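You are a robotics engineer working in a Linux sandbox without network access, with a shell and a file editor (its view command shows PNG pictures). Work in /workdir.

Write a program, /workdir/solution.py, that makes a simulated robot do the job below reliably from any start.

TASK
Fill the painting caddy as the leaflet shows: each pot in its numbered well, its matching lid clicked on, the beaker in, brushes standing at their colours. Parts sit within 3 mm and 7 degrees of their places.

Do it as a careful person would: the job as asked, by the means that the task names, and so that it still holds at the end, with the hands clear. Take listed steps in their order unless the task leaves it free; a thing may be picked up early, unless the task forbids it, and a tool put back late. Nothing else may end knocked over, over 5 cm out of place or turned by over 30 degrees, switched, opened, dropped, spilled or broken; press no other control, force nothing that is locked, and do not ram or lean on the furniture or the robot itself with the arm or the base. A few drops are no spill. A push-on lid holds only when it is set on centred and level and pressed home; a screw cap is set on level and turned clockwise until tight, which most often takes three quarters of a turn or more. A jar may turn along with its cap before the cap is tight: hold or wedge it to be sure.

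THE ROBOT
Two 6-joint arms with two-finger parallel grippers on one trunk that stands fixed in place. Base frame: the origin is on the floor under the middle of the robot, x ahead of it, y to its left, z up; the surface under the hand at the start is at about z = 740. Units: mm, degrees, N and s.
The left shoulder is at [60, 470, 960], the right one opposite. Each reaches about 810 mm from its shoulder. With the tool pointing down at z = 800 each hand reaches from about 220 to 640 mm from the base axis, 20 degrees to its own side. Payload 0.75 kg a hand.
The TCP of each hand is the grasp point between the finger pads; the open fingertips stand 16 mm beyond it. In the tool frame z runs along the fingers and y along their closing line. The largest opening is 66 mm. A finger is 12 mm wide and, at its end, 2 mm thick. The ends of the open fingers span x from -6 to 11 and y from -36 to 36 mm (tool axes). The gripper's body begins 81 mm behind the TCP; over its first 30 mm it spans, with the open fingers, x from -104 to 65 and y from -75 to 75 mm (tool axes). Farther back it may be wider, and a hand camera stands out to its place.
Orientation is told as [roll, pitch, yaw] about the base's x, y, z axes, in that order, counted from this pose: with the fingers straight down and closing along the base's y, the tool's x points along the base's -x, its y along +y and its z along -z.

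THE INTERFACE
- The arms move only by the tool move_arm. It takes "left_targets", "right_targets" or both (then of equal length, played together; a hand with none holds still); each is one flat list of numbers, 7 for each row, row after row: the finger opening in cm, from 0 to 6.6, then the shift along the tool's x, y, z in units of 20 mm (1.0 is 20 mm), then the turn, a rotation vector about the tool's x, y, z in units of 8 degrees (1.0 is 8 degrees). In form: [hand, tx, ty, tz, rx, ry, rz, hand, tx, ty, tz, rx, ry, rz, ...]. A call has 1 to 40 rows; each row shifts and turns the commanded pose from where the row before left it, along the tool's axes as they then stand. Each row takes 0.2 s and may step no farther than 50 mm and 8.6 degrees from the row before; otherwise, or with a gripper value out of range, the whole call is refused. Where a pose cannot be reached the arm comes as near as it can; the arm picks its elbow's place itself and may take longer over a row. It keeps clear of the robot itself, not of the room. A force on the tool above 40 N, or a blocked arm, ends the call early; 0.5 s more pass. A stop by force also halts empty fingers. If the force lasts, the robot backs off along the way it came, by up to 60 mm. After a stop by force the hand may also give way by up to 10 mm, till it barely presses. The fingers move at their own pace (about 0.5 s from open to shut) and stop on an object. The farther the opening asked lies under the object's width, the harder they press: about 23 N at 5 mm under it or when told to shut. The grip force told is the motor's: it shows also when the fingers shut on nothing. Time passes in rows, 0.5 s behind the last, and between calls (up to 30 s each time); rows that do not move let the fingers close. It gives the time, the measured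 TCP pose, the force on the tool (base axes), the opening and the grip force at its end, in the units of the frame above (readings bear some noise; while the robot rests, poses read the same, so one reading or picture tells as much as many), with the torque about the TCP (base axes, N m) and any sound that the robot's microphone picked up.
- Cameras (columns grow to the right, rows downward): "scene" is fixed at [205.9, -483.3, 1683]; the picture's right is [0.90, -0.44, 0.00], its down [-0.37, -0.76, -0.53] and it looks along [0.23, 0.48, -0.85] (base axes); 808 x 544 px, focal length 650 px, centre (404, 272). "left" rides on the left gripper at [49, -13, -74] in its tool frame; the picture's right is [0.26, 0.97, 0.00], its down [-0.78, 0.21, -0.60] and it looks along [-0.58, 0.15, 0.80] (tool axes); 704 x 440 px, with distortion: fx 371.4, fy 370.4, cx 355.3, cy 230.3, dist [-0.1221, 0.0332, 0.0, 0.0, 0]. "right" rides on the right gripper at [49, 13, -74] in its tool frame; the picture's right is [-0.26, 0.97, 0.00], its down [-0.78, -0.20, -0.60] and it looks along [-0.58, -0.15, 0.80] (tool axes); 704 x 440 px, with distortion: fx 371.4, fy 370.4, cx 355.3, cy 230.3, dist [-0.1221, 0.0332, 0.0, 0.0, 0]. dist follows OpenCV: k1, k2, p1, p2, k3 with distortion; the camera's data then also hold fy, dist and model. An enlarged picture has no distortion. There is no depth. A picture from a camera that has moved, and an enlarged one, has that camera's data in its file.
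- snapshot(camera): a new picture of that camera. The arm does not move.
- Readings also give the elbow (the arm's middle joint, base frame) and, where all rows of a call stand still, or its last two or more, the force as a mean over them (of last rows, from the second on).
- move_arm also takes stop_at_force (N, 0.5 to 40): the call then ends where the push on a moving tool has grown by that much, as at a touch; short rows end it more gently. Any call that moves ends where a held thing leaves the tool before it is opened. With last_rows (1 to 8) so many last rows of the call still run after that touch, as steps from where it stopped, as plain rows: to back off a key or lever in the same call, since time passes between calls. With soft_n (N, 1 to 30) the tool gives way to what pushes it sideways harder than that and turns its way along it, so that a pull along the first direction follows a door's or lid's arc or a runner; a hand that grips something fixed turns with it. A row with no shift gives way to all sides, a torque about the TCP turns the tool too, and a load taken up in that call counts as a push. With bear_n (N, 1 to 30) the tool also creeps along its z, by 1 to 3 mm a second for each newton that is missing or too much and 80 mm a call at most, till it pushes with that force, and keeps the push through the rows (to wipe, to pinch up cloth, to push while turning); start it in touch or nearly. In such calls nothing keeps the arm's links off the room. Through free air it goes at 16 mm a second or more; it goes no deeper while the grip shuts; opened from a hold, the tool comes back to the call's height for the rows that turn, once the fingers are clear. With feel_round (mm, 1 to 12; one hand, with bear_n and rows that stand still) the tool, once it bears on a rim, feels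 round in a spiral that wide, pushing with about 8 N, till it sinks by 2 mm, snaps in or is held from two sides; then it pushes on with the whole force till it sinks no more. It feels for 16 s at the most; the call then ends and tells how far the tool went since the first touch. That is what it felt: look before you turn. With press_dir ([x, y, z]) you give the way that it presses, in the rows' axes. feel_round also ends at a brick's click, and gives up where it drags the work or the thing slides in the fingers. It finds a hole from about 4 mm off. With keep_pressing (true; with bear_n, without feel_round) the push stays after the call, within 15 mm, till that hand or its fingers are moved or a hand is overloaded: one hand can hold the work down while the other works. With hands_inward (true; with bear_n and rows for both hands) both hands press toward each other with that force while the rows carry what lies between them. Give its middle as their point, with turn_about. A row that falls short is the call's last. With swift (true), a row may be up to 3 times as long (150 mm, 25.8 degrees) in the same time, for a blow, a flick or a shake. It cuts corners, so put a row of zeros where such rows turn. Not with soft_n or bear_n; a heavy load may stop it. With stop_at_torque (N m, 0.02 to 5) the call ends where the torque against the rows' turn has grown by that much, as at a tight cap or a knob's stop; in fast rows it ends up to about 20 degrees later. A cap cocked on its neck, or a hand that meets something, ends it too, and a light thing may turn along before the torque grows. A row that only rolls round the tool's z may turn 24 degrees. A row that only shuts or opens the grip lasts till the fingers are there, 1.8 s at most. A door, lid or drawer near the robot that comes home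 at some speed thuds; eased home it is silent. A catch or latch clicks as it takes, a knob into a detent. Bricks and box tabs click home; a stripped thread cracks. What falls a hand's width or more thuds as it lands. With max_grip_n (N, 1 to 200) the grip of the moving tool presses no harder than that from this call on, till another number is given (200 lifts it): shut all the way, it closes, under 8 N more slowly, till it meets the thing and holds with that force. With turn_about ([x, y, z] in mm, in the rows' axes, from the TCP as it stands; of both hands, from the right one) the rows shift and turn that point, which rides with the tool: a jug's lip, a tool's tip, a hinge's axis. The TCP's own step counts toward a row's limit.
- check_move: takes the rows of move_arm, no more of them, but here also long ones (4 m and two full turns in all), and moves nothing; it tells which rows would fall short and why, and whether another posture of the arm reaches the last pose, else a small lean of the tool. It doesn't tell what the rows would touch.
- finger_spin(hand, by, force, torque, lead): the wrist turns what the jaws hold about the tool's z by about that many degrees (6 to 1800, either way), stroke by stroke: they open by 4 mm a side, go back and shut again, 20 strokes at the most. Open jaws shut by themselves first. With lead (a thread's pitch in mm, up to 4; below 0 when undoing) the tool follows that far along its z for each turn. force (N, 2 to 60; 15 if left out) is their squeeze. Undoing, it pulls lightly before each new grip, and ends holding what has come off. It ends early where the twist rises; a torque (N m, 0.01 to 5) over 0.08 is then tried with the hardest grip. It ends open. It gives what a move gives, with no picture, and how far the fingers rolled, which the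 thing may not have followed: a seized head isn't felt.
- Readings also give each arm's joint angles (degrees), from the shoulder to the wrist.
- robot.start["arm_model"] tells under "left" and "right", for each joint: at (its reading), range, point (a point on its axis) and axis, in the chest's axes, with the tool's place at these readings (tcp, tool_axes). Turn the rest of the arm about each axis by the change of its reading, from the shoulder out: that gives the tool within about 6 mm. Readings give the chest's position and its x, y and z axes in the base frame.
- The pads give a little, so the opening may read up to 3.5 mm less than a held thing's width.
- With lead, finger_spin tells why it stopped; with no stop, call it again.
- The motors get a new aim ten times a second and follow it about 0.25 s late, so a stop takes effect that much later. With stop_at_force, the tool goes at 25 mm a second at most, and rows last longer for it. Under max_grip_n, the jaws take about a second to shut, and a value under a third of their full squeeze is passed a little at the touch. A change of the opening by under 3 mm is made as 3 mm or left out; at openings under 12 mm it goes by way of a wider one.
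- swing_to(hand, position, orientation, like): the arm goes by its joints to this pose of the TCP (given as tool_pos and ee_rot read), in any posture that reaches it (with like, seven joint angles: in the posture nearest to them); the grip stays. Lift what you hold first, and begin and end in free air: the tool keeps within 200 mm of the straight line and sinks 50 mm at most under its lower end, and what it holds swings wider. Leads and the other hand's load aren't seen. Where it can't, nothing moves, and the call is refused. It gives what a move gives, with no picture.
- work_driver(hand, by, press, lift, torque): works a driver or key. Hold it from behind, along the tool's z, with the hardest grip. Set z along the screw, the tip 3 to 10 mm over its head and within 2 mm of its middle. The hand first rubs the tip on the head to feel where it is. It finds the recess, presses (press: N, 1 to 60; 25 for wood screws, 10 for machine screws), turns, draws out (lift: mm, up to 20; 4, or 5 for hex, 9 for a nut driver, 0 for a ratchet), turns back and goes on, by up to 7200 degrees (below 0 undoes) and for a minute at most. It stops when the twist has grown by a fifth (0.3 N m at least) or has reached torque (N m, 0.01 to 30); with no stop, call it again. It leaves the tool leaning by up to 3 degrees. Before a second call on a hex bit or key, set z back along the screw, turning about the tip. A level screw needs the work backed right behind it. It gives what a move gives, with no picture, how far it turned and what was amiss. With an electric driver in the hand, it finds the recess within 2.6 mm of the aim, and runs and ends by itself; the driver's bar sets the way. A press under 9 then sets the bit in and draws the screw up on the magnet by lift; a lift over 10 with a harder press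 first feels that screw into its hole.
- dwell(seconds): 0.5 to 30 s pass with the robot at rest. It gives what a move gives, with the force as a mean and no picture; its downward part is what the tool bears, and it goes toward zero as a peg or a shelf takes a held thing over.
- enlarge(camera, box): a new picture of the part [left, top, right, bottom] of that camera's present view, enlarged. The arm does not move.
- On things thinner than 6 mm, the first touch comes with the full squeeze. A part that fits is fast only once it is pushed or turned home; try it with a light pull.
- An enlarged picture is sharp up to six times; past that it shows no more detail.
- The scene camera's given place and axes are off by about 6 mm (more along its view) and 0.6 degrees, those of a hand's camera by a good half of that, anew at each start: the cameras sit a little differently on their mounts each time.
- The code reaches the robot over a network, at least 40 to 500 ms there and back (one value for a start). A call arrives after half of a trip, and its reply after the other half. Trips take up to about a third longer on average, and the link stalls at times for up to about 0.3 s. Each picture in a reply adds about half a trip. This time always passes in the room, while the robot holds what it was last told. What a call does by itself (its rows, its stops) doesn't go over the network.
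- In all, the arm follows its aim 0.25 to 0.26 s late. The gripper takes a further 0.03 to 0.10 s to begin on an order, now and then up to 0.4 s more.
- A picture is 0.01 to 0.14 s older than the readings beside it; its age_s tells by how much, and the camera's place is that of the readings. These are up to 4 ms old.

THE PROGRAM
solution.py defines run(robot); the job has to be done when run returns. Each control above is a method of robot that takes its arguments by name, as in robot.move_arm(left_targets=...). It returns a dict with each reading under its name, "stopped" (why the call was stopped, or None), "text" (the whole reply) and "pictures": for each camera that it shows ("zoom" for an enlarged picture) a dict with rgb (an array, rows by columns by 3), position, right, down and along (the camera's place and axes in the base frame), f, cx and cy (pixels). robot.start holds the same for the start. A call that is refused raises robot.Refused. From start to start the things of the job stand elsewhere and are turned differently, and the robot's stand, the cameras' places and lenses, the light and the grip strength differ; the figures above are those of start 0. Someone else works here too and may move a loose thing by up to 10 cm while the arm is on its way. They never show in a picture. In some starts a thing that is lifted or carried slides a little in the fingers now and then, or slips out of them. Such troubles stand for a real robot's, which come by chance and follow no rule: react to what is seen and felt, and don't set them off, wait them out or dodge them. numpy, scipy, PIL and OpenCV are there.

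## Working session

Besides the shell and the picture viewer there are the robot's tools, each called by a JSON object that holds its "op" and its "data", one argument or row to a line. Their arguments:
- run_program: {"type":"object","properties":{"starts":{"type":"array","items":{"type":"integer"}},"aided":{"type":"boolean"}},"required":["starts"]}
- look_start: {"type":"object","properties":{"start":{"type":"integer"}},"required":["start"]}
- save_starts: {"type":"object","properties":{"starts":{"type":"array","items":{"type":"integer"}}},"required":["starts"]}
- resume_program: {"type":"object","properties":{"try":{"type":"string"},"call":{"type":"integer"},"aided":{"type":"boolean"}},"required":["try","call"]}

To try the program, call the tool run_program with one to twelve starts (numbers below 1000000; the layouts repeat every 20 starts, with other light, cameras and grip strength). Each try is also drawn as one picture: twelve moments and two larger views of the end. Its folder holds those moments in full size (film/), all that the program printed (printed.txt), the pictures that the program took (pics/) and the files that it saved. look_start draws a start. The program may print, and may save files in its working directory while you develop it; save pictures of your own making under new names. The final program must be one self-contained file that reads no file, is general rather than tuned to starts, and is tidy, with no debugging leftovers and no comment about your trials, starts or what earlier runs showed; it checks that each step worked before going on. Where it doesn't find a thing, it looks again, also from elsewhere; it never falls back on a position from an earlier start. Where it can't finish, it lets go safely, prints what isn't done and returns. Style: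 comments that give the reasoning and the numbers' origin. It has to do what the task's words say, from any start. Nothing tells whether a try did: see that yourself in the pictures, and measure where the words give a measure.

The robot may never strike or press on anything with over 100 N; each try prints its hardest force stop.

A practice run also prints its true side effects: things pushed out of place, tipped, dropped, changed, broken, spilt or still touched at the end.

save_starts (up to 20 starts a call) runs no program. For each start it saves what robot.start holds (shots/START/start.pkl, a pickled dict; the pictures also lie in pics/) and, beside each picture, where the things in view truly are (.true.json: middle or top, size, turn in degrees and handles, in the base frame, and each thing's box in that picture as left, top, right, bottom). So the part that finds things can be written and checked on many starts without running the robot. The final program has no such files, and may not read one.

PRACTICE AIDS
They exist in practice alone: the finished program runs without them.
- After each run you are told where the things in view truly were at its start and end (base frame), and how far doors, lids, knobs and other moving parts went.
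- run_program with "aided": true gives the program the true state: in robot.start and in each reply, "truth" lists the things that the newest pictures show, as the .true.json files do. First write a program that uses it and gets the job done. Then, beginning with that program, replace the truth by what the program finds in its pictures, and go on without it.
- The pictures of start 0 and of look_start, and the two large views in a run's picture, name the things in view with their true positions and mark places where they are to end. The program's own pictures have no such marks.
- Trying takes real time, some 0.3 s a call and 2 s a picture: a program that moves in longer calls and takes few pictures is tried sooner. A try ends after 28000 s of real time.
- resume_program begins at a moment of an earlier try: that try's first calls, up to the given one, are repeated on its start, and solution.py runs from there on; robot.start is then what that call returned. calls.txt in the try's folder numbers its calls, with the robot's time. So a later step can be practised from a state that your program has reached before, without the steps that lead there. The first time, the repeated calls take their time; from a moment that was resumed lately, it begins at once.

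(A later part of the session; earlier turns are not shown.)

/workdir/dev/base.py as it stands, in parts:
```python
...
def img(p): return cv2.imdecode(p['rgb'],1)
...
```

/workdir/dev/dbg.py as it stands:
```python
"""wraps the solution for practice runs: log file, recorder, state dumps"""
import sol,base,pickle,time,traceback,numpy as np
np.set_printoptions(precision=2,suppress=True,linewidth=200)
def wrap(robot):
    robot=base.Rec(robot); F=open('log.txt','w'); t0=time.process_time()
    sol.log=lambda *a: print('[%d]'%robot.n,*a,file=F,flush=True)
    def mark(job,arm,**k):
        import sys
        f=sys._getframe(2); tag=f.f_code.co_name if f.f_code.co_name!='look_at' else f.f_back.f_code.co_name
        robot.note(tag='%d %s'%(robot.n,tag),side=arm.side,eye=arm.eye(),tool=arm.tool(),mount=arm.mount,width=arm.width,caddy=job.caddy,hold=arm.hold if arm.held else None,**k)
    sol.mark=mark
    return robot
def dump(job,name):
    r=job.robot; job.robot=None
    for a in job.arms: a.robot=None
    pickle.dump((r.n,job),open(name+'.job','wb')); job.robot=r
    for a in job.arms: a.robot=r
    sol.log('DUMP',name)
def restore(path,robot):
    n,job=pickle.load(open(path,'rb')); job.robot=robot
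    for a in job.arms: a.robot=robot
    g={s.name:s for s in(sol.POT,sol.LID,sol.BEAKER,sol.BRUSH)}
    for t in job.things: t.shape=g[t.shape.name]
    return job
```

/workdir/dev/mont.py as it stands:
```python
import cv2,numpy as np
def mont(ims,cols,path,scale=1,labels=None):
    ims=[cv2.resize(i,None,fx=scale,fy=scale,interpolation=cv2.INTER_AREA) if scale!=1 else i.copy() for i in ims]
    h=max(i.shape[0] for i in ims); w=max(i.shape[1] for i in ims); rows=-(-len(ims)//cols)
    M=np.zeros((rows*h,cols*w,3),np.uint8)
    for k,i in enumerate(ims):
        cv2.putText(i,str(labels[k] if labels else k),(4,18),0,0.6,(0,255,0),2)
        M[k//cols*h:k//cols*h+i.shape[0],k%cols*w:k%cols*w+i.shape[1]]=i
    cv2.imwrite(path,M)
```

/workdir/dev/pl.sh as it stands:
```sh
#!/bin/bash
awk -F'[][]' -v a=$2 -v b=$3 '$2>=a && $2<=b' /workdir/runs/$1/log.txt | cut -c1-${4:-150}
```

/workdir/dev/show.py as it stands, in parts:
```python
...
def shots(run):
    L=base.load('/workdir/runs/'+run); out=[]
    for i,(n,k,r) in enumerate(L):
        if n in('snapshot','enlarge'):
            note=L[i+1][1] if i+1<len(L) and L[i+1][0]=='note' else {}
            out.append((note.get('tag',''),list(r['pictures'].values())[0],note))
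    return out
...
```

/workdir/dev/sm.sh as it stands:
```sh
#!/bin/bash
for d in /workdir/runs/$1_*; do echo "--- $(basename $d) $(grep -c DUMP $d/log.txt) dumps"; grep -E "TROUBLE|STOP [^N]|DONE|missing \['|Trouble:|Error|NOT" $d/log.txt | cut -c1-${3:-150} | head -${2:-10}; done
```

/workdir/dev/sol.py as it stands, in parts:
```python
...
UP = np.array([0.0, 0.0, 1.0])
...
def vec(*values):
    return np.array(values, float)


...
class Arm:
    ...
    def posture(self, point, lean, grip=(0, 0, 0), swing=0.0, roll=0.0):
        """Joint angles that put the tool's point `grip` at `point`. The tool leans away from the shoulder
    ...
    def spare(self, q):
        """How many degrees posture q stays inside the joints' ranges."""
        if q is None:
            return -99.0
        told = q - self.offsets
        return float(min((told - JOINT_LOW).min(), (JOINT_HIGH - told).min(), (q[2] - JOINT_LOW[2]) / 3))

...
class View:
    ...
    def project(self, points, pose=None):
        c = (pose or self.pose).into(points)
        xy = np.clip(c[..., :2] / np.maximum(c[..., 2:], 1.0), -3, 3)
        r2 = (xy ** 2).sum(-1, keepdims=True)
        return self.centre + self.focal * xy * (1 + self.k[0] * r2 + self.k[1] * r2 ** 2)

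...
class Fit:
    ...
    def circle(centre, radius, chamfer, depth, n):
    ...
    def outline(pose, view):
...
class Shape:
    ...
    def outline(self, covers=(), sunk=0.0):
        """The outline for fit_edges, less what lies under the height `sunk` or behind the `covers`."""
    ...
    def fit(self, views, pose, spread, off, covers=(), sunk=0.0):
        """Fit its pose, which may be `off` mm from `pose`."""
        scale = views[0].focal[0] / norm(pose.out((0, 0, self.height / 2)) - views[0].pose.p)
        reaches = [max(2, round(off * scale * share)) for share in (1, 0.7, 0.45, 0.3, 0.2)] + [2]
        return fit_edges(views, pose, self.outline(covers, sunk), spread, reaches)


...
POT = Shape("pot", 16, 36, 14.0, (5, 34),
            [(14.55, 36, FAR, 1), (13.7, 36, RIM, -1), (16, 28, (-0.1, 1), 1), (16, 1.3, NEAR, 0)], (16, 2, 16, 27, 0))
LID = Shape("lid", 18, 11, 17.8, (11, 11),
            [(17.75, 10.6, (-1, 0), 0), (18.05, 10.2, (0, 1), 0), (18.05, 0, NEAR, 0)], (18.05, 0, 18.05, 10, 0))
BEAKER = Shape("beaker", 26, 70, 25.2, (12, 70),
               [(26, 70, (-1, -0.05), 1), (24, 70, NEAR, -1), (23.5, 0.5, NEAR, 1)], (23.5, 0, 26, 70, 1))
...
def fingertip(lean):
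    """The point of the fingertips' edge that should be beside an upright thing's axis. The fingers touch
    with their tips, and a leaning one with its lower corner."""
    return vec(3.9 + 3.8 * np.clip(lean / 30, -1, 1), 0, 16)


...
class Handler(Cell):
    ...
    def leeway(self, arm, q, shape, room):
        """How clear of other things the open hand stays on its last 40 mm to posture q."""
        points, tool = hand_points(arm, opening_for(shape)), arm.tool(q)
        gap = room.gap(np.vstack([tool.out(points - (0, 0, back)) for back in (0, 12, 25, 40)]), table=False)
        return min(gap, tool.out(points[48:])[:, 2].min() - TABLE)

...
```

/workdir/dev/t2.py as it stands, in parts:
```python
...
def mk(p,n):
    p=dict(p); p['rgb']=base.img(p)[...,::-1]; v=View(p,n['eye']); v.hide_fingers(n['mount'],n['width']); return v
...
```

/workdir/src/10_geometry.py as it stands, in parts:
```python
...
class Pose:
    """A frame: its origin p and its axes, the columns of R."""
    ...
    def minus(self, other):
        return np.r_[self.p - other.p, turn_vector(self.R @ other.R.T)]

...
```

{"op": "run_program", "data": {
  "starts": [2018,1015,1059,1077,1000,1040,1038,1044,1078,1065,1051,1079]
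}}

```text
start 2018: the program ran to its end; ended at 1288 s after 727 calls; force stops 0; side effects: none; picture: runs/023_start2018/film.png
truly, at the start (base frame, mm): painting caddy middle [556.0, 84.0, 764.0], turned -86.0 degrees; yellow paint pot middle [595.0, 429.0, 758.0], turned -90.0 degrees; orange paint pot middle [381.0, 420.0, 758.0], turned -91.0 degrees; red paint pot middle [613.0, 486.0, 758.0], turned -43.0 degrees; pink paint pot middle [332.0, 228.0, 758.0], turned -111.0 degrees; purple paint pot middle [513.0, 554.0, 758.0], turned -67.0 degrees; blue paint pot middle [495.0, 480.0, 758.0], turned -30.0 degrees; green paint pot middle [423.0, 347.0, 758.0], turned -132.0 degrees; black paint pot middle [501.0, 291.0, 758.0], turned -105.0 degrees; rinse beaker middle [653.0, 305.0, 775.0], turned -113.0 degrees; teal class brush middle [543.0, -341.0, 756.0], turned -72.0 degrees; white class brush middle [557.0, -383.0, 756.0], turned -72.0 degrees; orange class brush middle [530.0, -298.0, 756.0], turned -72.0 degrees; yellow pot lid middle [526.0, -179.0, 745.0], turned -93.0 degrees; orange pot lid middle [685.0, -116.0, 745.0], turned -93.0 degrees; red pot lid middle [371.0, -2.0, 745.0], turned -107.0 degrees
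truly, at the end (base frame, mm): painting caddy middle [556.0, 84.0, 764.0], turned -86.0 degrees; orange paint pot middle [593.0, 158.0, 774.0], turned -127.0 degrees; red paint pot middle [596.0, 102.0, 774.0], turned -77.0 degrees; pink paint pot middle [600.0, 47.0, 774.0], turned -122.0 degrees; black paint pot middle [533.0, 42.0, 774.0], turned -126.0 degrees; rinse beaker middle [534.0, -34.0, 791.0], turned -144.0 degrees; teal class brush middle [614.0, 2.0, 836.0], turned -9.0 degrees; white class brush middle [616.0, -28.0, 836.0], turned -52.0 degrees; orange class brush middle [618.0, -59.0, 836.0], turned -42.0 degrees; yellow pot lid middle [590.0, 214.0, 790.0], turned -59.0 degrees; orange pot lid middle [593.0, 158.0, 790.0], turned -65.0 degrees; red pot lid middle [596.0, 102.0, 790.0], turned -102.0 degrees; pink pot lid middle [600.0, 47.0, 790.0], turned -66.0 degrees; purple pot lid middle [522.0, 210.0, 790.0], turned -53.0 degrees; green pot lid middle [529.0, 98.0, 790.0], turned -25.0 degrees; black pot lid middle [533.0, 42.0, 790.0], turned -63.0 degrees
The caddy is filled.

start 1015: the program ran to its end; ended at 898 s after 659 calls; force stops 0; side effects: none; picture: runs/023_start1015/film.png
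truly, at the start (base frame, mm): painting caddy middle [554.0, 104.0, 764.0], turned -83.0 degrees; yellow paint pot middle [546.0, 387.0, 758.0], turned -86.0 degrees; orange paint pot middle [407.0, 381.0, 758.0], turned -144.0 degrees; red paint pot middle [632.0, 538.0, 758.0], turned -26.0 degrees; pink paint pot middle [366.0, 263.0, 758.0], turned -124.0 degrees; purple paint pot middle [551.0, 534.0, 758.0], turned -118.0 degrees; blue paint pot middle [479.0, 466.0, 758.0], turned -48.0 degrees; green paint pot middle [440.0, 307.0, 758.0], turned -99.0 degrees; black paint pot middle [500.0, 319.0, 758.0], turned -99.0 degrees; rinse beaker middle [631.0, 369.0, 775.0], turned -55.0 degrees; teal class brush middle [588.0, -309.0, 756.0], turned -103.0 degrees; white class brush middle [579.0, -352.0, 756.0], turned -103.0 degrees; orange class brush middle [598.0, -265.0, 756.0], turned -103.0 degrees; yellow pot lid middle [418.0, -49.0, 745.0], turned -101.0 degrees; orange pot lid middle [666.0, -116.0, 745.0], turned -92.0 degrees; red pot lid middle [344.0, -50.0, 745.0], turned -65.0 degrees
truly, at the end (base frame, mm): painting caddy middle [554.0, 104.0, 764.0], turned -83.0 degrees; yellow paint pot middle [581.0, 236.0, 774.0], turned -84.0 degrees; orange paint pot middle [587.0, 180.0, 774.0], turned -159.0 degrees; red paint pot middle [594.0, 124.0, 774.0], turned -68.0 degrees; pink paint pot middle [600.0, 70.0, 774.0], turned -142.0 degrees; purple paint pot middle [513.0, 227.0, 774.0], turned -153.0 degrees; blue paint pot middle [520.0, 172.0, 774.0], turned -81.0 degrees; green paint pot middle [526.0, 117.0, 774.0], turned -111.0 degrees; black paint pot middle [533.0, 61.0, 774.0], turned -122.0 degrees; rinse beaker middle [538.0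, -15.0, 791.0], turned -90.0 degrees; teal class brush middle [616.0, 25.0, 836.0], turned -34.0 degrees; white class brush middle [620.0, -5.0, 836.0], turned -28.0 degrees; orange class brush middle [623.0, -34.0, 836.0], turned -39.0 degrees; yellow pot lid middle [581.0, 236.0, 790.0], turned -69.0 degrees; orange pot lid middle [587.0, 180.0, 790.0], turned -43.0 degrees; red pot lid middle [594.0, 124.0, 790.0], turned -36.0 degrees
The caddy is filled.

start 1059: the program ran to its end; ended at 1048 s after 681 calls; force stops 0; side effects: none; picture: runs/023_start1059/film.png
truly, at the start (base frame, mm): painting caddy middle [626.0, 100.0, 764.0], turned -80.0 degrees; yellow paint pot middle [572.0, 387.0, 758.0], turned -80.0 degrees; orange paint pot middle [370.0, 465.0, 758.0], turned -74.0 degrees; red paint pot middle [575.0, 559.0, 758.0], turned -83.0 degrees; pink paint pot middle [392.0, 250.0, 758.0], turned -94.0 degrees; purple paint pot middle [388.0, 408.0, 758.0], turned -110.0 degrees; blue paint pot middle [547.0, 462.0, 758.0], turned -75.0 degrees; green paint pot middle [502.0, 380.0, 758.0], turned -95.0 degrees; black paint pot middle [448.0, 251.0, 758.0], turned -87.0 degrees; rinse beaker middle [664.0, 332.0, 775.0], turned -87.0 degrees; teal class brush middle [471.0, -338.0, 756.0], turned -88.0 degrees; white class brush middle [473.0, -382.0, 756.0], turned -88.0 degrees; orange class brush middle [470.0, -293.0, 756.0], turned -88.0 degrees; yellow pot lid middle [522.0, -186.0, 745.0], turned -106.0 degrees; orange pot lid middle [651.0, -131.0, 745.0], turned -90.0 degrees; red pot lid middle [397.0, -88.0, 745.0], turned -74.0 degrees
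truly, at the end (base frame, mm): painting caddy middle [588.0, 93.0, 764.0], turned -95.0 degrees; yellow paint pot middle [641.0, 216.0, 774.0], turned -95.0 degrees; orange paint pot middle [636.0, 161.0, 774.0], turned -87.0 degrees; red paint pot middle [631.0, 105.0, 774.0], turned -140.0 degrees; pink paint pot middle [626.0, 49.0, 774.0], turned -114.0 degrees; purple paint pot middle [574.0, 223.0, 774.0], turned -124.0 degrees; blue paint pot middle [569.0, 167.0, 774.0], turned -120.0 degrees; green paint pot middle [564.0, 111.0, 774.0], turned -134.0 degrees; black paint pot middle [558.0, 56.0, 774.0], turned -113.0 degrees; rinse beaker middle [547.0, -20.0, 791.0], turned -119.0 degrees; teal class brush middle [632.0, 2.0, 836.0], turned -39.0 degrees; white class brush middle [629.0, -28.0, 836.0], turned -60.0 degrees; orange class brush middle [626.0, -57.0, 836.0], turned -43.0 degrees; yellow pot lid middle [641.0, 216.0, 790.0], turned -62.0 degrees; orange pot lid middle [636.0, 161.0, 790.0], turned -80.0 degrees; red pot lid middle [631.0, 105.0, 790.0], turned -78.0 degrees
The caddy is filled.

start 1077: the program ran to its end; ended at 1008 s after 692 calls; force stops 0; side effects: none; picture: runs/023_start1077/film.png
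truly, at the start (base frame, mm): painting caddy middle [577.0, 86.0, 764.0], turned -87.0 degrees; yellow paint pot middle [557.0, 388.0, 758.0], turned -51.0 degrees; orange paint pot middle [432.0, 444.0, 758.0], turned -76.0 degrees; red paint pot middle [595.0, 538.0, 758.0], turned -18.0 degrees; pink paint pot middle [389.0, 277.0, 758.0], turned -138.0 degrees; purple paint pot middle [466.0, 508.0, 758.0], turned -79.0 degrees; blue paint pot middle [534.0, 462.0, 758.0], turned -72.0 degrees; green paint pot middle [455.0, 349.0, 758.0], turned -114.0 degrees; black paint pot middle [452.0, 236.0, 758.0], turned -108.0 degrees; rinse beaker middle [761.0, 356.0, 775.0], turned -63.0 degrees; teal class brush middle [558.0, -319.0, 756.0], turned -90.0 degrees; white class brush middle [557.0, -363.0, 756.0], turned -90.0 degrees; orange class brush middle [558.0, -274.0, 756.0], turned -90.0 degrees; yellow pot lid middle [514.0, -210.0, 745.0], turned -96.0 degrees; orange pot lid middle [674.0, -130.0, 745.0], turned -86.0 degrees; red pot lid middle [401.0, -128.0, 745.0], turned -106.0 degrees
truly, at the end (base frame, mm): painting caddy middle [577.0, 86.0, 764.0], turned -87.0 degrees; yellow paint pot middle [611.0, 217.0, 774.0], turned -67.0 degrees; orange paint pot middle [615.0, 160.0, 774.0], turned -116.0 degrees; red paint pot middle [619.0, 105.0, 774.0], turned -59.0 degrees; pink paint pot middle [622.0, 48.0, 774.0], turned -158.0 degrees; purple paint pot middle [544.0, 213.0, 774.0], turned -113.0 degrees; blue paint pot middle [548.0, 157.0, 774.0], turned -105.0 degrees; green paint pot middle [551.0, 100.0, 774.0], turned -135.0 degrees; black paint pot middle [554.0, 44.0, 774.0], turned -120.0 degrees; rinse beaker middle [555.0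, -32.0, 791.0], turned -99.0 degrees; teal class brush middle [635.0, 4.0, 836.0], turned -35.0 degrees; white class brush middle [637.0, -26.0, 836.0], turned -63.0 degrees; orange class brush middle [639.0, -56.0, 836.0], turned -68.0 degrees; yellow pot lid middle [611.0, 217.0, 790.0], turned -72.0 degrees; orange pot lid middle [736.0, -146.0, 745.0], turned -89.0 degrees; red pot lid middle [619.0, 105.0, 790.0], turned -79.0 degrees
A step has not worked: the orange lid is out of reach or hemmed in.
A step has not worked: the orange lid is out of reach or hemmed in.
A step has not worked: the orange lid is out of reach or hemmed in.
A step has not worked: the orange lid is out of reach or hemmed in.
Not in place: orange lid.

start 1000: the program ran to its end; ended at 1206 s after 728 calls; force stops 0; side effects: none; picture: runs/023_start1000/film.png
truly, at the start (base frame, mm): painting caddy middle [569.0, 119.0, 764.0], turned -90.0 degrees; yellow paint pot middle [617.0, 434.0, 758.0], turned -98.0 degrees; orange paint pot middle [412.0, 464.0, 758.0], turned -72.0 degrees; red paint pot middle [606.0, 523.0, 758.0], turned -56.0 degrees; pink paint pot middle [392.0, 295.0, 758.0], turned -135.0 degrees; purple paint pot middle [503.0, 530.0, 758.0], turned -95.0 degrees; blue paint pot middle [529.0, 384.0, 758.0], turned -33.0 degrees; green paint pot middle [448.0, 395.0, 758.0], turned -84.0 degrees; black paint pot middle [558.0, 326.0, 758.0], turned -92.0 degrees; rinse beaker middle [701.0, 379.0, 775.0], turned -99.0 degrees; teal class brush middle [624.0, -332.0, 756.0], turned -96.0 degrees; white class brush middle [620.0, -376.0, 756.0], turned -96.0 degrees; orange class brush middle [629.0, -287.0, 756.0], turned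 -96.0 degrees; yellow pot lid middle [525.0, -202.0, 745.0], turned -80.0 degrees; orange pot lid middle [655.0, -87.0, 745.0], turned -73.0 degrees; red pot lid middle [432.0, -4.0, 745.0], turned -113.0 degrees
truly, at the end (base frame, mm): painting caddy middle [569.0, 119.0, 764.0], turned -90.0 degrees; yellow paint pot middle [610.0, 247.0, 774.0], turned -116.0 degrees; orange paint pot middle [611.0, 190.0, 774.0], turned -112.0 degrees; red paint pot middle [610.0, 134.0, 774.0], turned -108.0 degrees; pink paint pot middle [611.0, 79.0, 774.0], turned -158.0 degrees; purple paint pot middle [542.0, 247.0, 774.0], turned -127.0 degrees; blue paint pot middle [543.0, 191.0, 774.0], turned -68.0 degrees; green paint pot middle [543.0, 135.0, 774.0], turned -125.0 degrees; black paint pot middle [542.0, 79.0, 774.0], turned -116.0 degrees; rinse beaker middle [539.0, 3.0, 791.0], turned -136.0 degrees; teal class brush middle [621.0, 33.0, 836.0], turned -33.0 degrees; white class brush middle [621.0, 3.0, 836.0], turned -65.0 degrees; orange class brush middle [621.0, -27.0, 836.0], turned -39.0 degrees; yellow pot lid middle [610.0, 247.0, 790.0], turned -16.0 degrees; orange pot lid middle [611.0, 190.0, 790.0], turned -16.0 degrees; red pot lid middle [610.0, 134.0, 790.0], turned -108.0 degrees
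The caddy is filled.

start 1040: the program ran to its end; ended at 992 s after 686 calls; force stops 0; side effects: none; picture: runs/023_start1040/film.png
truly, at the start (base frame, mm): painting caddy middle [569.0, 119.0, 764.0], turned -90.0 degrees; yellow paint pot middle [617.0, 434.0, 758.0], turned -98.0 degrees; orange paint pot middle [412.0, 464.0, 758.0], turned -72.0 degrees; red paint pot middle [606.0, 523.0, 758.0], turned -56.0 degrees; pink paint pot middle [392.0, 295.0, 758.0], turned -135.0 degrees; purple paint pot middle [503.0, 530.0, 758.0], turned -95.0 degrees; blue paint pot middle [529.0, 384.0, 758.0], turned -33.0 degrees; green paint pot middle [448.0, 395.0, 758.0], turned -84.0 degrees; black paint pot middle [558.0, 326.0, 758.0], turned -92.0 degrees; rinse beaker middle [701.0, 379.0, 775.0], turned -99.0 degrees; teal class brush middle [624.0, -332.0, 756.0], turned -96.0 degrees; white class brush middle [620.0, -376.0, 756.0], turned -96.0 degrees; orange class brush middle [629.0, -287.0, 756.0], turned -96.0 degrees; yellow pot lid middle [525.0, -202.0, 745.0], turned -80.0 degrees; orange pot lid middle [655.0, -87.0, 745.0], turned -73.0 degrees; red pot lid middle [432.0, -4.0, 745.0], turned -113.0 degrees
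truly, at the end (base frame, mm): painting caddy middle [569.0, 119.0, 764.0], turned -90.0 degrees; yellow paint pot middle [610.0, 247.0, 774.0], turned -116.0 degrees; orange paint pot middle [610.0, 190.0, 774.0], turned -113.0 degrees; red paint pot middle [610.0, 135.0, 774.0], turned -109.0 degrees; pink paint pot middle [611.0, 78.0, 774.0], turned -155.0 degrees; purple paint pot middle [543.0, 247.0, 774.0], turned -97.0 degrees; blue paint pot middle [543.0, 191.0, 774.0], turned -98.0 degrees; green paint pot middle [543.0, 134.0, 774.0], turned -107.0 degrees; black paint pot middle [543.0, 78.0, 774.0], turned -115.0 degrees; rinse beaker middle [538.0, 2.0, 791.0], turned -136.0 degrees; teal class brush middle [621.0, 33.0, 836.0], turned -35.0 degrees; white class brush middle [621.0, 3.0, 836.0], turned -66.0 degrees; orange class brush middle [620.0, -27.0, 836.0], turned -68.0 degrees; yellow pot lid middle [610.0, 247.0, 790.0], turned -15.0 degrees; orange pot lid middle [610.0, 190.0, 790.0], turned -18.0 degrees; red pot lid middle [610.0, 135.0, 790.0], turned -107.0 degrees
The caddy is filled.

start 1038: the program ran to its end; ended at 1369 s after 940 calls; force stops 0; side effects: none; picture: runs/023_start1038/film.png
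truly, at the start (base frame, mm): painting caddy middle [556.0, 84.0, 764.0], turned -86.0 degrees; yellow paint pot middle [595.0, 429.0, 758.0], turned -90.0 degrees; orange paint pot middle [381.0, 420.0, 758.0], turned -91.0 degrees; red paint pot middle [613.0, 486.0, 758.0], turned -43.0 degrees; pink paint pot middle [332.0, 228.0, 758.0], turned -111.0 degrees; purple paint pot middle [513.0, 554.0, 758.0], turned -67.0 degrees; blue paint pot middle [495.0, 480.0, 758.0], turned -30.0 degrees; green paint pot middle [423.0, 347.0, 758.0], turned -132.0 degrees; black paint pot middle [501.0, 291.0, 758.0], turned -105.0 degrees; rinse beaker middle [653.0, 305.0, 775.0], turned -113.0 degrees; teal class brush middle [543.0, -341.0, 756.0], turned -72.0 degrees; white class brush middle [557.0, -383.0, 756.0], turned -72.0 degrees; orange class brush middle [530.0, -298.0, 756.0], turned -72.0 degrees; yellow pot lid middle [526.0, -179.0, 745.0], turned -93.0 degrees; orange pot lid middle [685.0, -116.0, 745.0], turned -93.0 degrees; red pot lid middle [371.0, -2.0, 745.0], turned -107.0 degrees
truly, at the end (base frame, mm): painting caddy middle [556.0, 84.0, 764.0], turned -86.0 degrees; yellow paint pot middle [590.0, 214.0, 774.0], turned -110.0 degrees; orange paint pot middle [594.0, 158.0, 774.0], turned -112.0 degrees; red paint pot middle [597.0, 102.0, 774.0], turned -77.0 degrees; pink paint pot middle [601.0, 46.0, 774.0], turned -118.0 degrees; purple paint pot middle [522.0, 209.0, 774.0], turned -122.0 degrees; blue paint pot middle [526.0, 154.0, 774.0], turned -64.0 degrees; black paint pot middle [533.0, 42.0, 774.0], turned -125.0 degrees; rinse beaker middle [534.0, -34.0, 791.0], turned -145.0 degrees; teal class brush middle [613.0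, 2.0, 836.0], turned -7.0 degrees; white class brush middle [616.0, -29.0, 836.0], turned -51.0 degrees; orange class brush middle [618.0, -59.0, 836.0], turned -40.0 degrees; yellow pot lid middle [590.0, 214.0, 790.0], turned -48.0 degrees; orange pot lid middle [594.0, 158.0, 790.0], turned -79.0 degrees; red pot lid middle [597.0, 102.0, 790.0], turned -102.0 degrees; pink pot lid middle [601.0, 46.0, 790.0], turned -40.0 degrees
A step has not worked: the pink pot does not stay where it is seen.
A step has not worked: the pink pot is no longer before the fingers.
The caddy is filled.

start 1044: the program ran to its end; ended at 983 s after 642 calls; force stops 0; side effects: none; picture: runs/023_start1044/film.png
truly, at the start (base frame, mm): painting caddy middle [570.0, 86.0, 764.0], turned -96.0 degrees; yellow paint pot middle [572.0, 396.0, 758.0], turned -100.0 degrees; orange paint pot middle [410.0, 386.0, 758.0], turned -128.0 degrees; red paint pot middle [412.0, 455.0, 758.0], turned -28.0 degrees; pink paint pot middle [395.0, 271.0, 758.0], turned -107.0 degrees; purple paint pot middle [402.0, 522.0, 758.0], turned -120.0 degrees; blue paint pot middle [471.0, 456.0, 758.0], turned -54.0 degrees; green paint pot middle [484.0, 336.0, 758.0], turned -142.0 degrees; black paint pot middle [557.0, 311.0, 758.0], turned -81.0 degrees; rinse beaker middle [666.0, 397.0, 775.0], turned -67.0 degrees; teal class brush middle [575.0, -321.0, 756.0], turned -72.0 degrees; white class brush middle [589.0, -363.0, 756.0], turned -72.0 degrees; orange class brush middle [561.0, -278.0, 756.0], turned -72.0 degrees; yellow pot lid middle [515.0, -183.0, 745.0], turned -97.0 degrees; orange pot lid middle [650.0, -124.0, 745.0], turned -98.0 degrees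; red pot lid middle [344.0, -28.0, 745.0], turned -77.0 degrees
truly, at the end (base frame, mm): painting caddy middle [570.0, 86.0, 764.0], turned -96.0 degrees; yellow paint pot middle [626.0, 208.0, 774.0], turned -99.0 degrees; orange paint pot middle [620.0, 153.0, 774.0], turned -158.0 degrees; red paint pot middle [613.0, 97.0, 774.0], turned -75.0 degrees; pink paint pot middle [607.0, 41.0, 774.0], turned -128.0 degrees; purple paint pot middle [558.0, 216.0, 774.0], turned -156.0 degrees; green paint pot middle [546.0, 104.0, 774.0], turned -176.0 degrees; black paint pot middle [540.0, 48.0, 774.0], turned -105.0 degrees; rinse beaker middle [528.0, -26.0, 791.0], turned -107.0 degrees; teal class brush middle [612.0, -5.0, 836.0], turned -35.0 degrees; white class brush middle [609.0, -35.0, 836.0], turned -37.0 degrees; orange class brush middle [606.0, -65.0, 836.0], turned -37.0 degrees; yellow pot lid middle [626.0, 208.0, 790.0], turned -35.0 degrees; orange pot lid middle [620.0, 153.0, 790.0], turned -81.0 degrees; red pot lid middle [613.0, 97.0, 790.0], turned -81.0 degrees; pink pot lid middle [607.0, 41.0, 790.0], turned -89.0 degrees
The caddy is filled.

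start 1078: the program ran to its end; ended at 1475 s after 833 calls; force stops 0; side effects: none; picture: runs/023_start1078/film.png
truly, at the start (base frame, mm): painting caddy middle [556.0, 84.0, 764.0], turned -86.0 degrees; yellow paint pot middle [595.0, 429.0, 758.0], turned -90.0 degrees; orange paint pot middle [381.0, 420.0, 758.0], turned -91.0 degrees; red paint pot middle [613.0, 486.0, 758.0], turned -43.0 degrees; pink paint pot middle [332.0, 228.0, 758.0], turned -111.0 degrees; purple paint pot middle [513.0, 554.0, 758.0], turned -67.0 degrees; blue paint pot middle [495.0, 480.0, 758.0], turned -30.0 degrees; green paint pot middle [423.0, 347.0, 758.0], turned -132.0 degrees; black paint pot middle [501.0, 291.0, 758.0], turned -105.0 degrees; rinse beaker middle [653.0, 305.0, 775.0], turned -113.0 degrees; teal class brush middle [543.0, -341.0, 756.0], turned -72.0 degrees; white class brush middle [557.0, -383.0, 756.0], turned -72.0 degrees; orange class brush middle [530.0, -298.0, 756.0], turned -72.0 degrees; yellow pot lid middle [526.0, -179.0, 745.0], turned -93.0 degrees; orange pot lid middle [685.0, -116.0, 745.0], turned -93.0 degrees; red pot lid middle [371.0, -2.0, 745.0], turned -107.0 degrees
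truly, at the end (base frame, mm): painting caddy middle [556.0, 84.0, 764.0], turned -86.0 degrees; yellow paint pot middle [589.0, 214.0, 774.0], turned -96.0 degrees; orange paint pot middle [593.0, 158.0, 774.0], turned -128.0 degrees; red paint pot middle [597.0, 103.0, 774.0], turned -94.0 degrees; pink paint pot middle [601.0, 46.0, 774.0], turned -116.0 degrees; purple paint pot middle [522.0, 209.0, 774.0], turned -108.0 degrees; black paint pot middle [533.0, 42.0, 774.0], turned -125.0 degrees; rinse beaker middle [534.0, -34.0, 791.0], turned -145.0 degrees; teal class brush middle [614.0, 2.0, 836.0], turned -8.0 degrees; white class brush middle [616.0, -28.0, 836.0], turned -52.0 degrees; orange class brush middle [618.0, -59.0, 836.0], turned -39.0 degrees; yellow pot lid middle [589.0, 214.0, 790.0], turned -60.0 degrees; orange pot lid middle [593.0, 158.0, 790.0], turned -83.0 degrees; red pot lid middle [597.0, 103.0, 790.0], turned -101.0 degrees; pink pot lid middle [601.0, 46.0, 790.0], turned -68.0 degrees; purple pot lid middle [522.0, 209.0, 790.0], turned -54.0 degrees
A step has not worked: the pink pot is no longer before the fingers.
The caddy is filled.

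start 1065: the program ran to its end; ended at 1165 s after 733 calls; force stops 0; side effects: none; picture: runs/023_start1065/film.png
truly, at the start (base frame, mm): painting caddy middle [549.0, 92.0, 764.0], turned -99.0 degrees; yellow paint pot middle [571.0, 385.0, 758.0], turned -62.0 degrees; orange paint pot middle [441.0, 460.0, 758.0], turned -107.0 degrees; red paint pot middle [556.0, 539.0, 758.0], turned -59.0 degrees; pink paint pot middle [373.0, 282.0, 758.0], turned -142.0 degrees; purple paint pot middle [360.0, 435.0, 758.0], turned -106.0 degrees; blue paint pot middle [579.0, 467.0, 758.0], turned -83.0 degrees; green paint pot middle [442.0, 349.0, 758.0], turned -145.0 degrees; black paint pot middle [544.0, 301.0, 758.0], turned -81.0 degrees; rinse beaker middle [620.0, 308.0, 775.0], turned -80.0 degrees; teal class brush middle [637.0, -318.0, 756.0], turned -117.0 degrees; white class brush middle [617.0, -357.0, 756.0], turned -117.0 degrees; orange class brush middle [658.0, -278.0, 756.0], turned -117.0 degrees; yellow pot lid middle [397.0, -170.0, 745.0], turned -94.0 degrees; orange pot lid middle [666.0, -116.0, 745.0], turned -81.0 degrees; red pot lid middle [367.0, -26.0, 745.0], turned -96.0 degrees
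truly, at the end (base frame, mm): painting caddy middle [548.0, 92.0, 764.0], turned -99.0 degrees; yellow paint pot middle [610.0, 212.0, 774.0], turned -62.0 degrees; orange paint pot middle [602.0, 157.0, 774.0], turned -149.0 degrees; red paint pot middle [593.0, 101.0, 774.0], turned -121.0 degrees; pink paint pot middle [584.0, 46.0, 774.0], turned -166.0 degrees; purple paint pot middle [543.0, 223.0, 774.0], turned -125.0 degrees; blue paint pot middle [534.0, 167.0, 774.0], turned -85.0 degrees; green paint pot middle [525.0, 112.0, 774.0], turned 180.0 degrees; black paint pot middle [517.0, 57.0, 774.0], turned -119.0 degrees; rinse beaker middle [501.0, -18.0, 791.0], turned -112.0 degrees; teal class brush middle [587.0, 0.0, 836.0], turned -61.0 degrees; white class brush middle [582.0, -30.0, 836.0], turned -65.0 degrees; orange class brush middle [576.0, -60.0, 836.0], turned -37.0 degrees; yellow pot lid middle [610.0, 212.0, 790.0], turned -52.0 degrees; orange pot lid middle [602.0, 157.0, 790.0], turned -61.0 degrees; red pot lid middle [593.0, 101.0, 790.0], turned -86.0 degrees
The caddy is filled.

start 1051: the program ran to its end; ended at 1227 s after 719 calls; force stops 0; side effects: none; picture: runs/023_start1051/film.png
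truly, at the start (base frame, mm): painting caddy middle [605.0, 101.0, 764.0], turned -70.0 degrees; yellow paint pot middle [531.0, 386.0, 758.0], turned -78.0 degrees; orange paint pot middle [410.0, 423.0, 758.0], turned -78.0 degrees; red paint pot middle [600.0, 521.0, 758.0], turned -69.0 degrees; pink paint pot middle [394.0, 310.0, 758.0], turned -117.0 degrees; purple paint pot middle [350.0, 501.0, 758.0], turned -101.0 degrees; blue paint pot middle [679.0, 435.0, 758.0], turned -88.0 degrees; green paint pot middle [594.0, 433.0, 758.0], turned -152.0 degrees; black paint pot middle [551.0, 323.0, 758.0], turned -51.0 degrees; rinse beaker middle [644.0, 326.0, 775.0], turned -88.0 degrees; teal class brush middle [427.0, -314.0, 756.0], turned -123.0 degrees; white class brush middle [403.0, -351.0, 756.0], turned -123.0 degrees; orange class brush middle [452.0, -277.0, 756.0], turned -123.0 degrees; yellow pot lid middle [401.0, -55.0, 745.0], turned -98.0 degrees; orange pot lid middle [690.0, -117.0, 745.0], turned -86.0 degrees; red pot lid middle [345.0, -28.0, 745.0], turned -91.0 degrees
truly, at the end (base frame, mm): painting caddy middle [575.0, 86.0, 764.0], turned -81.0 degrees; orange paint pot middle [605.0, 163.0, 774.0], turned -99.0 degrees; red paint pot middle [614.0, 108.0, 774.0], turned -107.0 degrees; pink paint pot middle [623.0, 53.0, 774.0], turned -142.0 degrees; black paint pot middle [556.0, 42.0, 774.0], turned -76.0 degrees; rinse beaker middle [565.0, -34.0, 791.0], turned -119.0 degrees; teal class brush middle [641.0, 10.0, 836.0], turned -39.0 degrees; white class brush middle [646.0, -20.0, 836.0], turned -68.0 degrees; orange class brush middle [651.0, -50.0, 836.0], turned -39.0 degrees; orange pot lid middle [605.0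, 163.0, 790.0], turned -38.0 degrees; red pot lid middle [614.0, 108.0, 790.0], turned -79.0 degrees; pink pot lid middle [623.0, 53.0, 790.0], turned -49.0 degrees; green pot lid middle [547.0, 98.0, 790.0], turned -71.0 degrees; black pot lid middle [556.0, 42.0, 790.0], turned -67.0 degrees; brush rest middle [422.0, -311.0, 749.0], turned -123.0 degrees
The caddy is filled.

start 1079: the program ran to its end; ended at 1102 s after 747 calls; force stops 0; side effects: none; picture: runs/023_start1079/film.png
truly, at the start (base frame, mm): painting caddy middle [626.0, 100.0, 764.0], turned -80.0 degrees; yellow paint pot middle [572.0, 387.0, 758.0], turned -80.0 degrees; orange paint pot middle [370.0, 465.0, 758.0], turned -74.0 degrees; red paint pot middle [575.0, 559.0, 758.0], turned -83.0 degrees; pink paint pot middle [392.0, 250.0, 758.0], turned -94.0 degrees; purple paint pot middle [388.0, 408.0, 758.0], turned -110.0 degrees; blue paint pot middle [547.0, 462.0, 758.0], turned -75.0 degrees; green paint pot middle [502.0, 380.0, 758.0], turned -95.0 degrees; black paint pot middle [448.0, 251.0, 758.0], turned -87.0 degrees; rinse beaker middle [664.0, 332.0, 775.0], turned -87.0 degrees; teal class brush middle [471.0, -338.0, 756.0], turned -88.0 degrees; white class brush middle [473.0, -382.0, 756.0], turned -88.0 degrees; orange class brush middle [470.0, -293.0, 756.0], turned -88.0 degrees; yellow pot lid middle [522.0, -186.0, 745.0], turned -106.0 degrees; orange pot lid middle [651.0, -131.0, 745.0], turned -90.0 degrees; red pot lid middle [397.0, -88.0, 745.0], turned -74.0 degrees
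truly, at the end (base frame, mm): painting caddy middle [591.0, 96.0, 764.0], turned -95.0 degrees; yellow paint pot middle [643.0, 220.0, 774.0], turned -96.0 degrees; orange paint pot middle [638.0, 164.0, 774.0], turned -117.0 degrees; red paint pot middle [634.0, 108.0, 774.0], turned -140.0 degrees; pink paint pot middle [629.0, 53.0, 774.0], turned -113.0 degrees; purple paint pot middle [576.0, 226.0, 774.0], turned -123.0 degrees; blue paint pot middle [571.0, 170.0, 774.0], turned -121.0 degrees; green paint pot middle [567.0, 114.0, 774.0], turned -133.0 degrees; black paint pot middle [562.0, 58.0, 774.0], turned -113.0 degrees; rinse beaker middle [551.0, -17.0, 791.0], turned -119.0 degrees; teal class brush middle [636.0, 6.0, 836.0], turned -37.0 degrees; white class brush middle [632.0, -24.0, 836.0], turned -66.0 degrees; orange class brush middle [630.0, -54.0, 836.0], turned -42.0 degrees; yellow pot lid middle [643.0, 220.0, 790.0], turned -42.0 degrees; orange pot lid middle [638.0, 164.0, 790.0], turned -71.0 degrees; red pot lid middle [634.0, 108.0, 790.0], turned -78.0 degrees
The caddy is filled.
```

```bash
cd /workdir/dev; ./sm.sh 020 12
```

```text
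--- 020_*  dumpsgrep: /workdir/runs/020_*/log.txt: No such file or directory
grep: /workdir/runs/020_*/log.txt: No such file or directory
```

```bash
cd /workdir/dev; ./sm.sh 023 8 130; grep -nE "orange lid|make room" ../runs/023_start1077/log.txt | head -12 | cut -c1-140
```

```text
--- 023_start1000 21 dumps
[728] DONE []
--- 023_start1015 21 dumps
[659] DONE []
--- 023_start1038 23 dumps
[201] TROUBLE the pink pot does not stay where it is seen
[244] TROUBLE the pink pot is no longer before the fingers
[255] TROUBLE the pink pot is no longer before the fingers
[286] TROUBLE the pink pot does not stay where it is seen
[381] TROUBLE the pink pot is no longer before the fingers
[402] TROUBLE the pink pot is no longer before the fingers
[465] TROUBLE the pink pot is no longer before the fingers
[494] TROUBLE the pink pot is no longer before the fingers
--- 023_start1040 21 dumps
[686] DONE []
--- 023_start1044 21 dumps
[642] DONE []
--- 023_start1051 21 dumps
[719] DONE []
--- 023_start1059 21 dumps
[681] DONE []
--- 023_start1065 21 dumps
[113] TROUBLE the red pot is no longer before the fingers
[733] DONE []
--- 023_start1077 24 dumps
[330] TROUBLE the orange lid is out of reach or hemmed in
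[333] TROUBLE the orange lid is out of reach or hemmed in
[336] TROUBLE the orange lid is out of reach or hemmed in
[339] TROUBLE the orange lid is out of reach or hemmed in
[488] TROUBLE the orange lid is out of reach or hemmed in
[491] TROUBLE the orange lid is out of reach or hemmed in
[494] TROUBLE the orange lid is out of reach or hemmed in
[497] TROUBLE the orange lid is out of reach or hemmed in
--- 023_start1078 22 dumps
[128] TROUBLE the pink pot is no longer before the fingers
[144] TROUBLE the pink pot is no longer before the fingers
[159] TROUBLE the pink pot is no longer before the fingers
[174] TROUBLE the pink pot is no longer before the fingers
[287] TROUBLE the pink pot is no longer before the fingers
[302] TROUBLE the pink pot is no longer before the fingers
[728] TROUBLE the teal brush is not in its place
[833] DONE []
--- 023_start1079 21 dumps
[246] TROUBLE the blue pot is no longer before the fingers
[747] DONE []
--- 023_start2018 21 dumps
[112] TROUBLE the pink pot is no longer before the fingers
[123] TROUBLE the pink pot is no longer before the fingers
[602] TROUBLE the teal brush is no longer before the fingers
[727] DONE []
38:[43]   seen orange lid [ 674.32 -132.43  739.91] 71 74 391 
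183:[276] ===== orange lid
184:[276] relay orange lid right [400.   0. 740.]
188:[281]   seen orange lid [ 735.74 -147.64  740.05] 71 73 354 
190:[281] make room for orange lid purple lid
197:[297] make room for orange lid green lid
204:[315] make room for orange lid pink lid
211:[330] TROUBLE the orange lid is out of reach or hemmed in
212:[333] ===== orange lid
213:[333] TROUBLE the orange lid is out of reach or hemmed in
214:[336] ===== orange lid
215:[336] TROUBLE the orange lid is out of reach or hemmed in
```

```bash
cd /workdir/dev; ./pl.sh 023_start1078 112 145 150; ./pl.sh 023_start1038 160 204 130 | head -50; cat > t16.py <<'EOF'
from sol import *
import dbg
np.set_printoptions(precision=1,suppress=True,linewidth=220)
J=dbg.restore('../runs/023_start1077/orange_lid.job',None); t=J.lids[1]; print(t.pose.p,J.right.offsets)
room=J.room([t])
for lean in range(36,64,2):
    q=J.right.posture(t.pose.p+3*UP,lean,fingertip(lean))
    print(lean,q,J.right.spare(q),None if q is None else J.leeway(J.right,q,LID,room))
EOF
python3 t16.py
```

```text
[117]   ready [-0.08 -0.03  1.08]
[118]   pushed 1 [-0.91  0.64 -0.28] [ 2.8 -1.8  1.4] 30.3 False
[119]   pushed 3 [-0.9   0.54  0.28] [-13.    7.7   6.4] 30.3 False
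[120]   caddy_in 49 49 [-0.41  0.15 -0.92  0.02 -0.06  0.03]
[124]   caddy_in 129 131 [-0.33  0.02 -1.03 -0.07  0.03  0.14]
[124]   check red pot 58 76 [ 0.59 -0.25  0.24 -0.48 -0.04 -0.  ] red
[124] DUMP red_pot
[124] ===== pink pot
[126]   hover 73 97 [2.3  3.97 1.01] pink
[126] fetch pink pot [-39.89  18.75 142.65   0.   -17.4   -0.  ] [-34.6   61.72  46.5  -17.09  38.41  28.36]
[128]   close 14 104 [-0.23  0.57 -0.53 -0.01 -0.02 -0.  ] pink
[128] TROUBLE the pink pot is no longer before the fingers
[131] ===== pink pot
[133]   hover 18 93 [-1.63 -1.41 -0.17] pink
[135]   seen pink pot [357.4  248.05 740.31] 69 101 301 
[137]   hover 12 102 [-0.29 -0.81  0.15] None
[138] HEARD None STOP None ["left hand out of reach, approached as far as the arm can: row 1 (row 1: the arm can't take that pose from this posture; s
[140]   seen green pot [432.24 348.17 740.58] 95 106 333 [-1.3   0.15  0.49]
[140]   seen pink pot [341.07 229.53 740.14] 77 99 297 
[142]   hover 85 106 [2.25 3.45 0.83] pink
[142] fetch pink pot [-39.92  18.73 142.67   0.   -17.4    0.  ] [-34.6   61.72  46.5  -17.09  38.41  28.36]
[144]   close 14 100 [-0.39  0.45 -0.33  0.01  0.03  0.  ] pink
[144] TROUBLE the pink pot is no longer before the fingers
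[161]   seen green pot [432.76 348.38 740.31] 94 106 281 [ 0.26  0.15 -0.17]
[164]   seen blue lid [ 381.62 -159.51  739.79] 69 70 259 [-0.38  0.47  0.08]
[164]   seen red lid [380.14  -3.02 739.56] 71 74 310 [-0.24  0.1  -0.15]
[164]   seen black lid [ 463.78 -118.11  739.57] 66 69 308 [-0.1   0.08 -0.49]
[166]   seen purple lid [ 695.94 -174.53  739.84] 74 74 340 [-0.98 -0.02 -0.14]
[166]   seen pink lid [ 600.11 -222.78  740.02] 71 72 278 [-0.94 -0.01 -0.08]
[166]   seen yellow lid [ 534.12 -178.84  740.27] 66 69 250 [-0.89  0.03  0.4 ]
[166]   seen green lid [ 600.62 -127.56  739.61] 69 73 289 [-0.59  0.   -0.28]
[166]   seen orange lid [ 694.06 -116.95  739.85] 69 74 349 [-0.83  0.03 -0.18]
[168]   seen teal brush [ 474.3  -365.78  757.13] 93 94 236 [-1.62  0.16  3.26]
[168]   seen white brush [ 489.15 -407.17  757.38] 103 112 244 [-0.13  0.8   1.8 ]
[172]   seen orange brush [ 461.51 -324.04  755.6 ] 89 94 271 [ 0.93 -0.95 -0.48]
[176]   seen purple lid [ 696.58 -173.2   740.03] 72 73 308 [0.64 1.33 0.19]
[180]   seen black lid [ 463.07 -117.07  740.14] 52 60 252 [-0.71  1.04  0.57]
[183]   seen green pot [432.27 347.44 740.43] 91 101 235 [-0.49 -0.94  0.12]
[189]   seen white beaker [661.73 304.18 739.74] 119 119 266 [-0.5  -0.26 -0.46]
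[193]   seen pink pot [340.94 230.01 740.29] 55 60 240 
[195]   hover 28 106 [ 0.58  1.71 -0.14] pink
[197]   seen pink pot [340.87 229.79 740.17] 92 101 297 
[199]   hover 30 106 [-1.4   0.59  0.35] pink
[201]   seen pink pot [341.02 229.7  740.31] 91 101 298 
[201] TROUBLE the pink pot does not stay where it is seen
[204] ===== pink pot
[ 735.7 -147.6  740. ] [ 0.4 -0.3  0.6 -1.4 -0.6 -2.6]
36 None -99.0 None
38 None -99.0 None
40 None -99.0 None
42 None -99.0 None
44 None -99.0 None
46 [25.5 78.1 24.3  0.  31.6  0. ] -8.453643344496172 26.394782042702815
48 [25.5 75.5 30.7  0.  25.8  0. ] -5.8682427659859115 23.28485382206202
50 [25.5 73.9 35.2 -0.  20.9  0. ] -4.225042898549006 19.916747955184746
52 [25.5 72.7 38.7  0.  16.5  0. ] -3.0689893342069468 16.52808742746413
54 [25.5 71.9 41.7  0.  12.4 -0. ] -2.239552576647739 13.12300079976967
56 [25.5 71.3 44.2 -0.   8.5  0. ] -1.6574981387992125 9.513806237769018
58 [25.5 70.9 46.3 -0.   4.7  0. ] -1.2766952870897796 5.5366760665291395
60 [25.5 70.7 48.1 -0.   1.1  0. ] -1.0674116793507835 1.5565111369616034
62 [25.5 70.7 49.7 -0.  -2.3  0. ] -1.0090952873149774 -2.421839333063531
```

```bash
cd /workdir/dev; cat ov.py | head -30; cat > t17.py <<'EOF'
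from t2 import *
from mont import mont
import sys
# usage: t17.py shape x y RUN:n,n ...
sh=dict(pot=POT,lid=LID,beaker=BEAKER)[sys.argv[1]]; c=vec(float(sys.argv[2]),float(sys.argv[3]),740); ims=[];L=[]
for a in sys.argv[4:]:
    run,ns=a.split(':'); S=show.shots(run)
    for t,p,n in S:
        if t.split(' ')[0] in ns.split(','):
            v=mk(p,n); im=base.img(p).copy()
            pts=sh.outline()(Pose(c),v)[0]
            for q in v.project(pts): cv2.circle(im,(int(q[0]*8),int(q[1]*8)),8,(0,255,0),-1,cv2.LINE_AA,3)
            best=max((sh.fit([v],Pose(c+(dx,dy,0)),(4,4,2,1,1,.01),2.5) for dx in range(-16,17,4) for dy in range(-16,17,4)),key=lambda f:f.agree)
            print(run,t,best.agree,best.visible,best.pose.minus(Pose(c)),'eye',v.pose.p)
            ims.append(im); L.append(run[-4:]+' '+t)
mont(ims,3,'/workdir/tmp/m.png',0.75,L)
EOF
python3 t17.py pot 341 229.6 023_start1078:126,128,133,135,137,140 023_start1038:195,197,199
```

```text
from t2 import *
from mont import mont
def overlay(v,shape,pose,z=4,half=110,col=(0,255,0),im=None,**k):
    pts,_,_=shape.outline(**k)(pose,v); px=v.project(pts); c=np.round(np.median(px,0)).astype(int) if im is None else im[1]
    if im is None:
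        M=np.array([[z,0,(half-c[0])*z],[0,z,(half*.8-c[1])*z]],float)
        I=cv2.warpAffine(v.rgb[...,::-1].astype(np.uint8).copy(),M,(2*half*z,int(1.6*half*z)),flags=cv2.INTER_CUBIC)
    else: I=im[0]
    for p,ok in zip(px,v.clear(px)):
        if ok: cv2.circle(I,(int(round((p[0]-c[0]+half)*z)),int(round((p[1]-c[1]+half*.8)*z))),2,col,-1)
    return I,c
if __name__=='__main__':
    ims=[]
    for run,tags in(('009_start4',('105','123','157','172')),('009_start0',('115',))):
        for t,p,n in show.shots(run):
            if t.split(' ')[0] in tags:
                v=mk(p,n); P=n['tool']*n['hold']; im=overlay(v,LID,P,z=3,half=90,col=(0,0,255))
                for off in (0.7,1.2,2,3):
                    f=LID.fit(v,P,(3,3,3,4,4,.01),off); print(t,off,f.agree,f.visible,f.pose.minus(P))
                    if off==1.2: overlay(v,LID,f.pose,z=3,half=90,im=im)
                ims.append(im[0])
    mont(ims,3,'../tmp/m.png')
023_start1078 126 hover 73 96 [ 2.54  3.52  1.07 -0.09 -0.44  0.  ] eye [241.32 304.61 861.61]
023_start1078 128 reach_to 89 105 [-1.59 -1.34  0.44 -0.22  0.05 -0.  ] eye [260.04 292.13 826.87]
023_start1078 133 hover 65 97 [-3.54 -4.14  1.34  0.   -0.17  0.  ] eye [242.7  310.81 861.49]
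023_start1078 135 find 85 102 [16.68 19.3   1.02  1.47 -1.01 -0.  ] eye [ 230.27  294.13 1045.03]
023_start1078 137 hover 78 100 [ 0.77  1.43  0.62  1.19 -0.69 -0.  ] eye [253.54 317.42 865.84]
023_start1078 140 find 79 100 [-0.    0.24  0.35  0.65 -0.14 -0.  ] eye [ 244.23  302.42 1047.05]
023_start1038 195 hover 96 106 [ 4.48  5.95  0.9   0.56 -0.8   0.  ] eye [229.56 306.74 865.24]
023_start1038 197 find 90 101 [-0.2   0.37  0.57  0.27 -0.23  0.  ] eye [ 229.53  289.71 1044.55]
023_start1038 199 hover 94 106 [ 4.11  5.53  0.96  0.6  -0.8   0.  ] eye [231.96 308.3  863.96]
```

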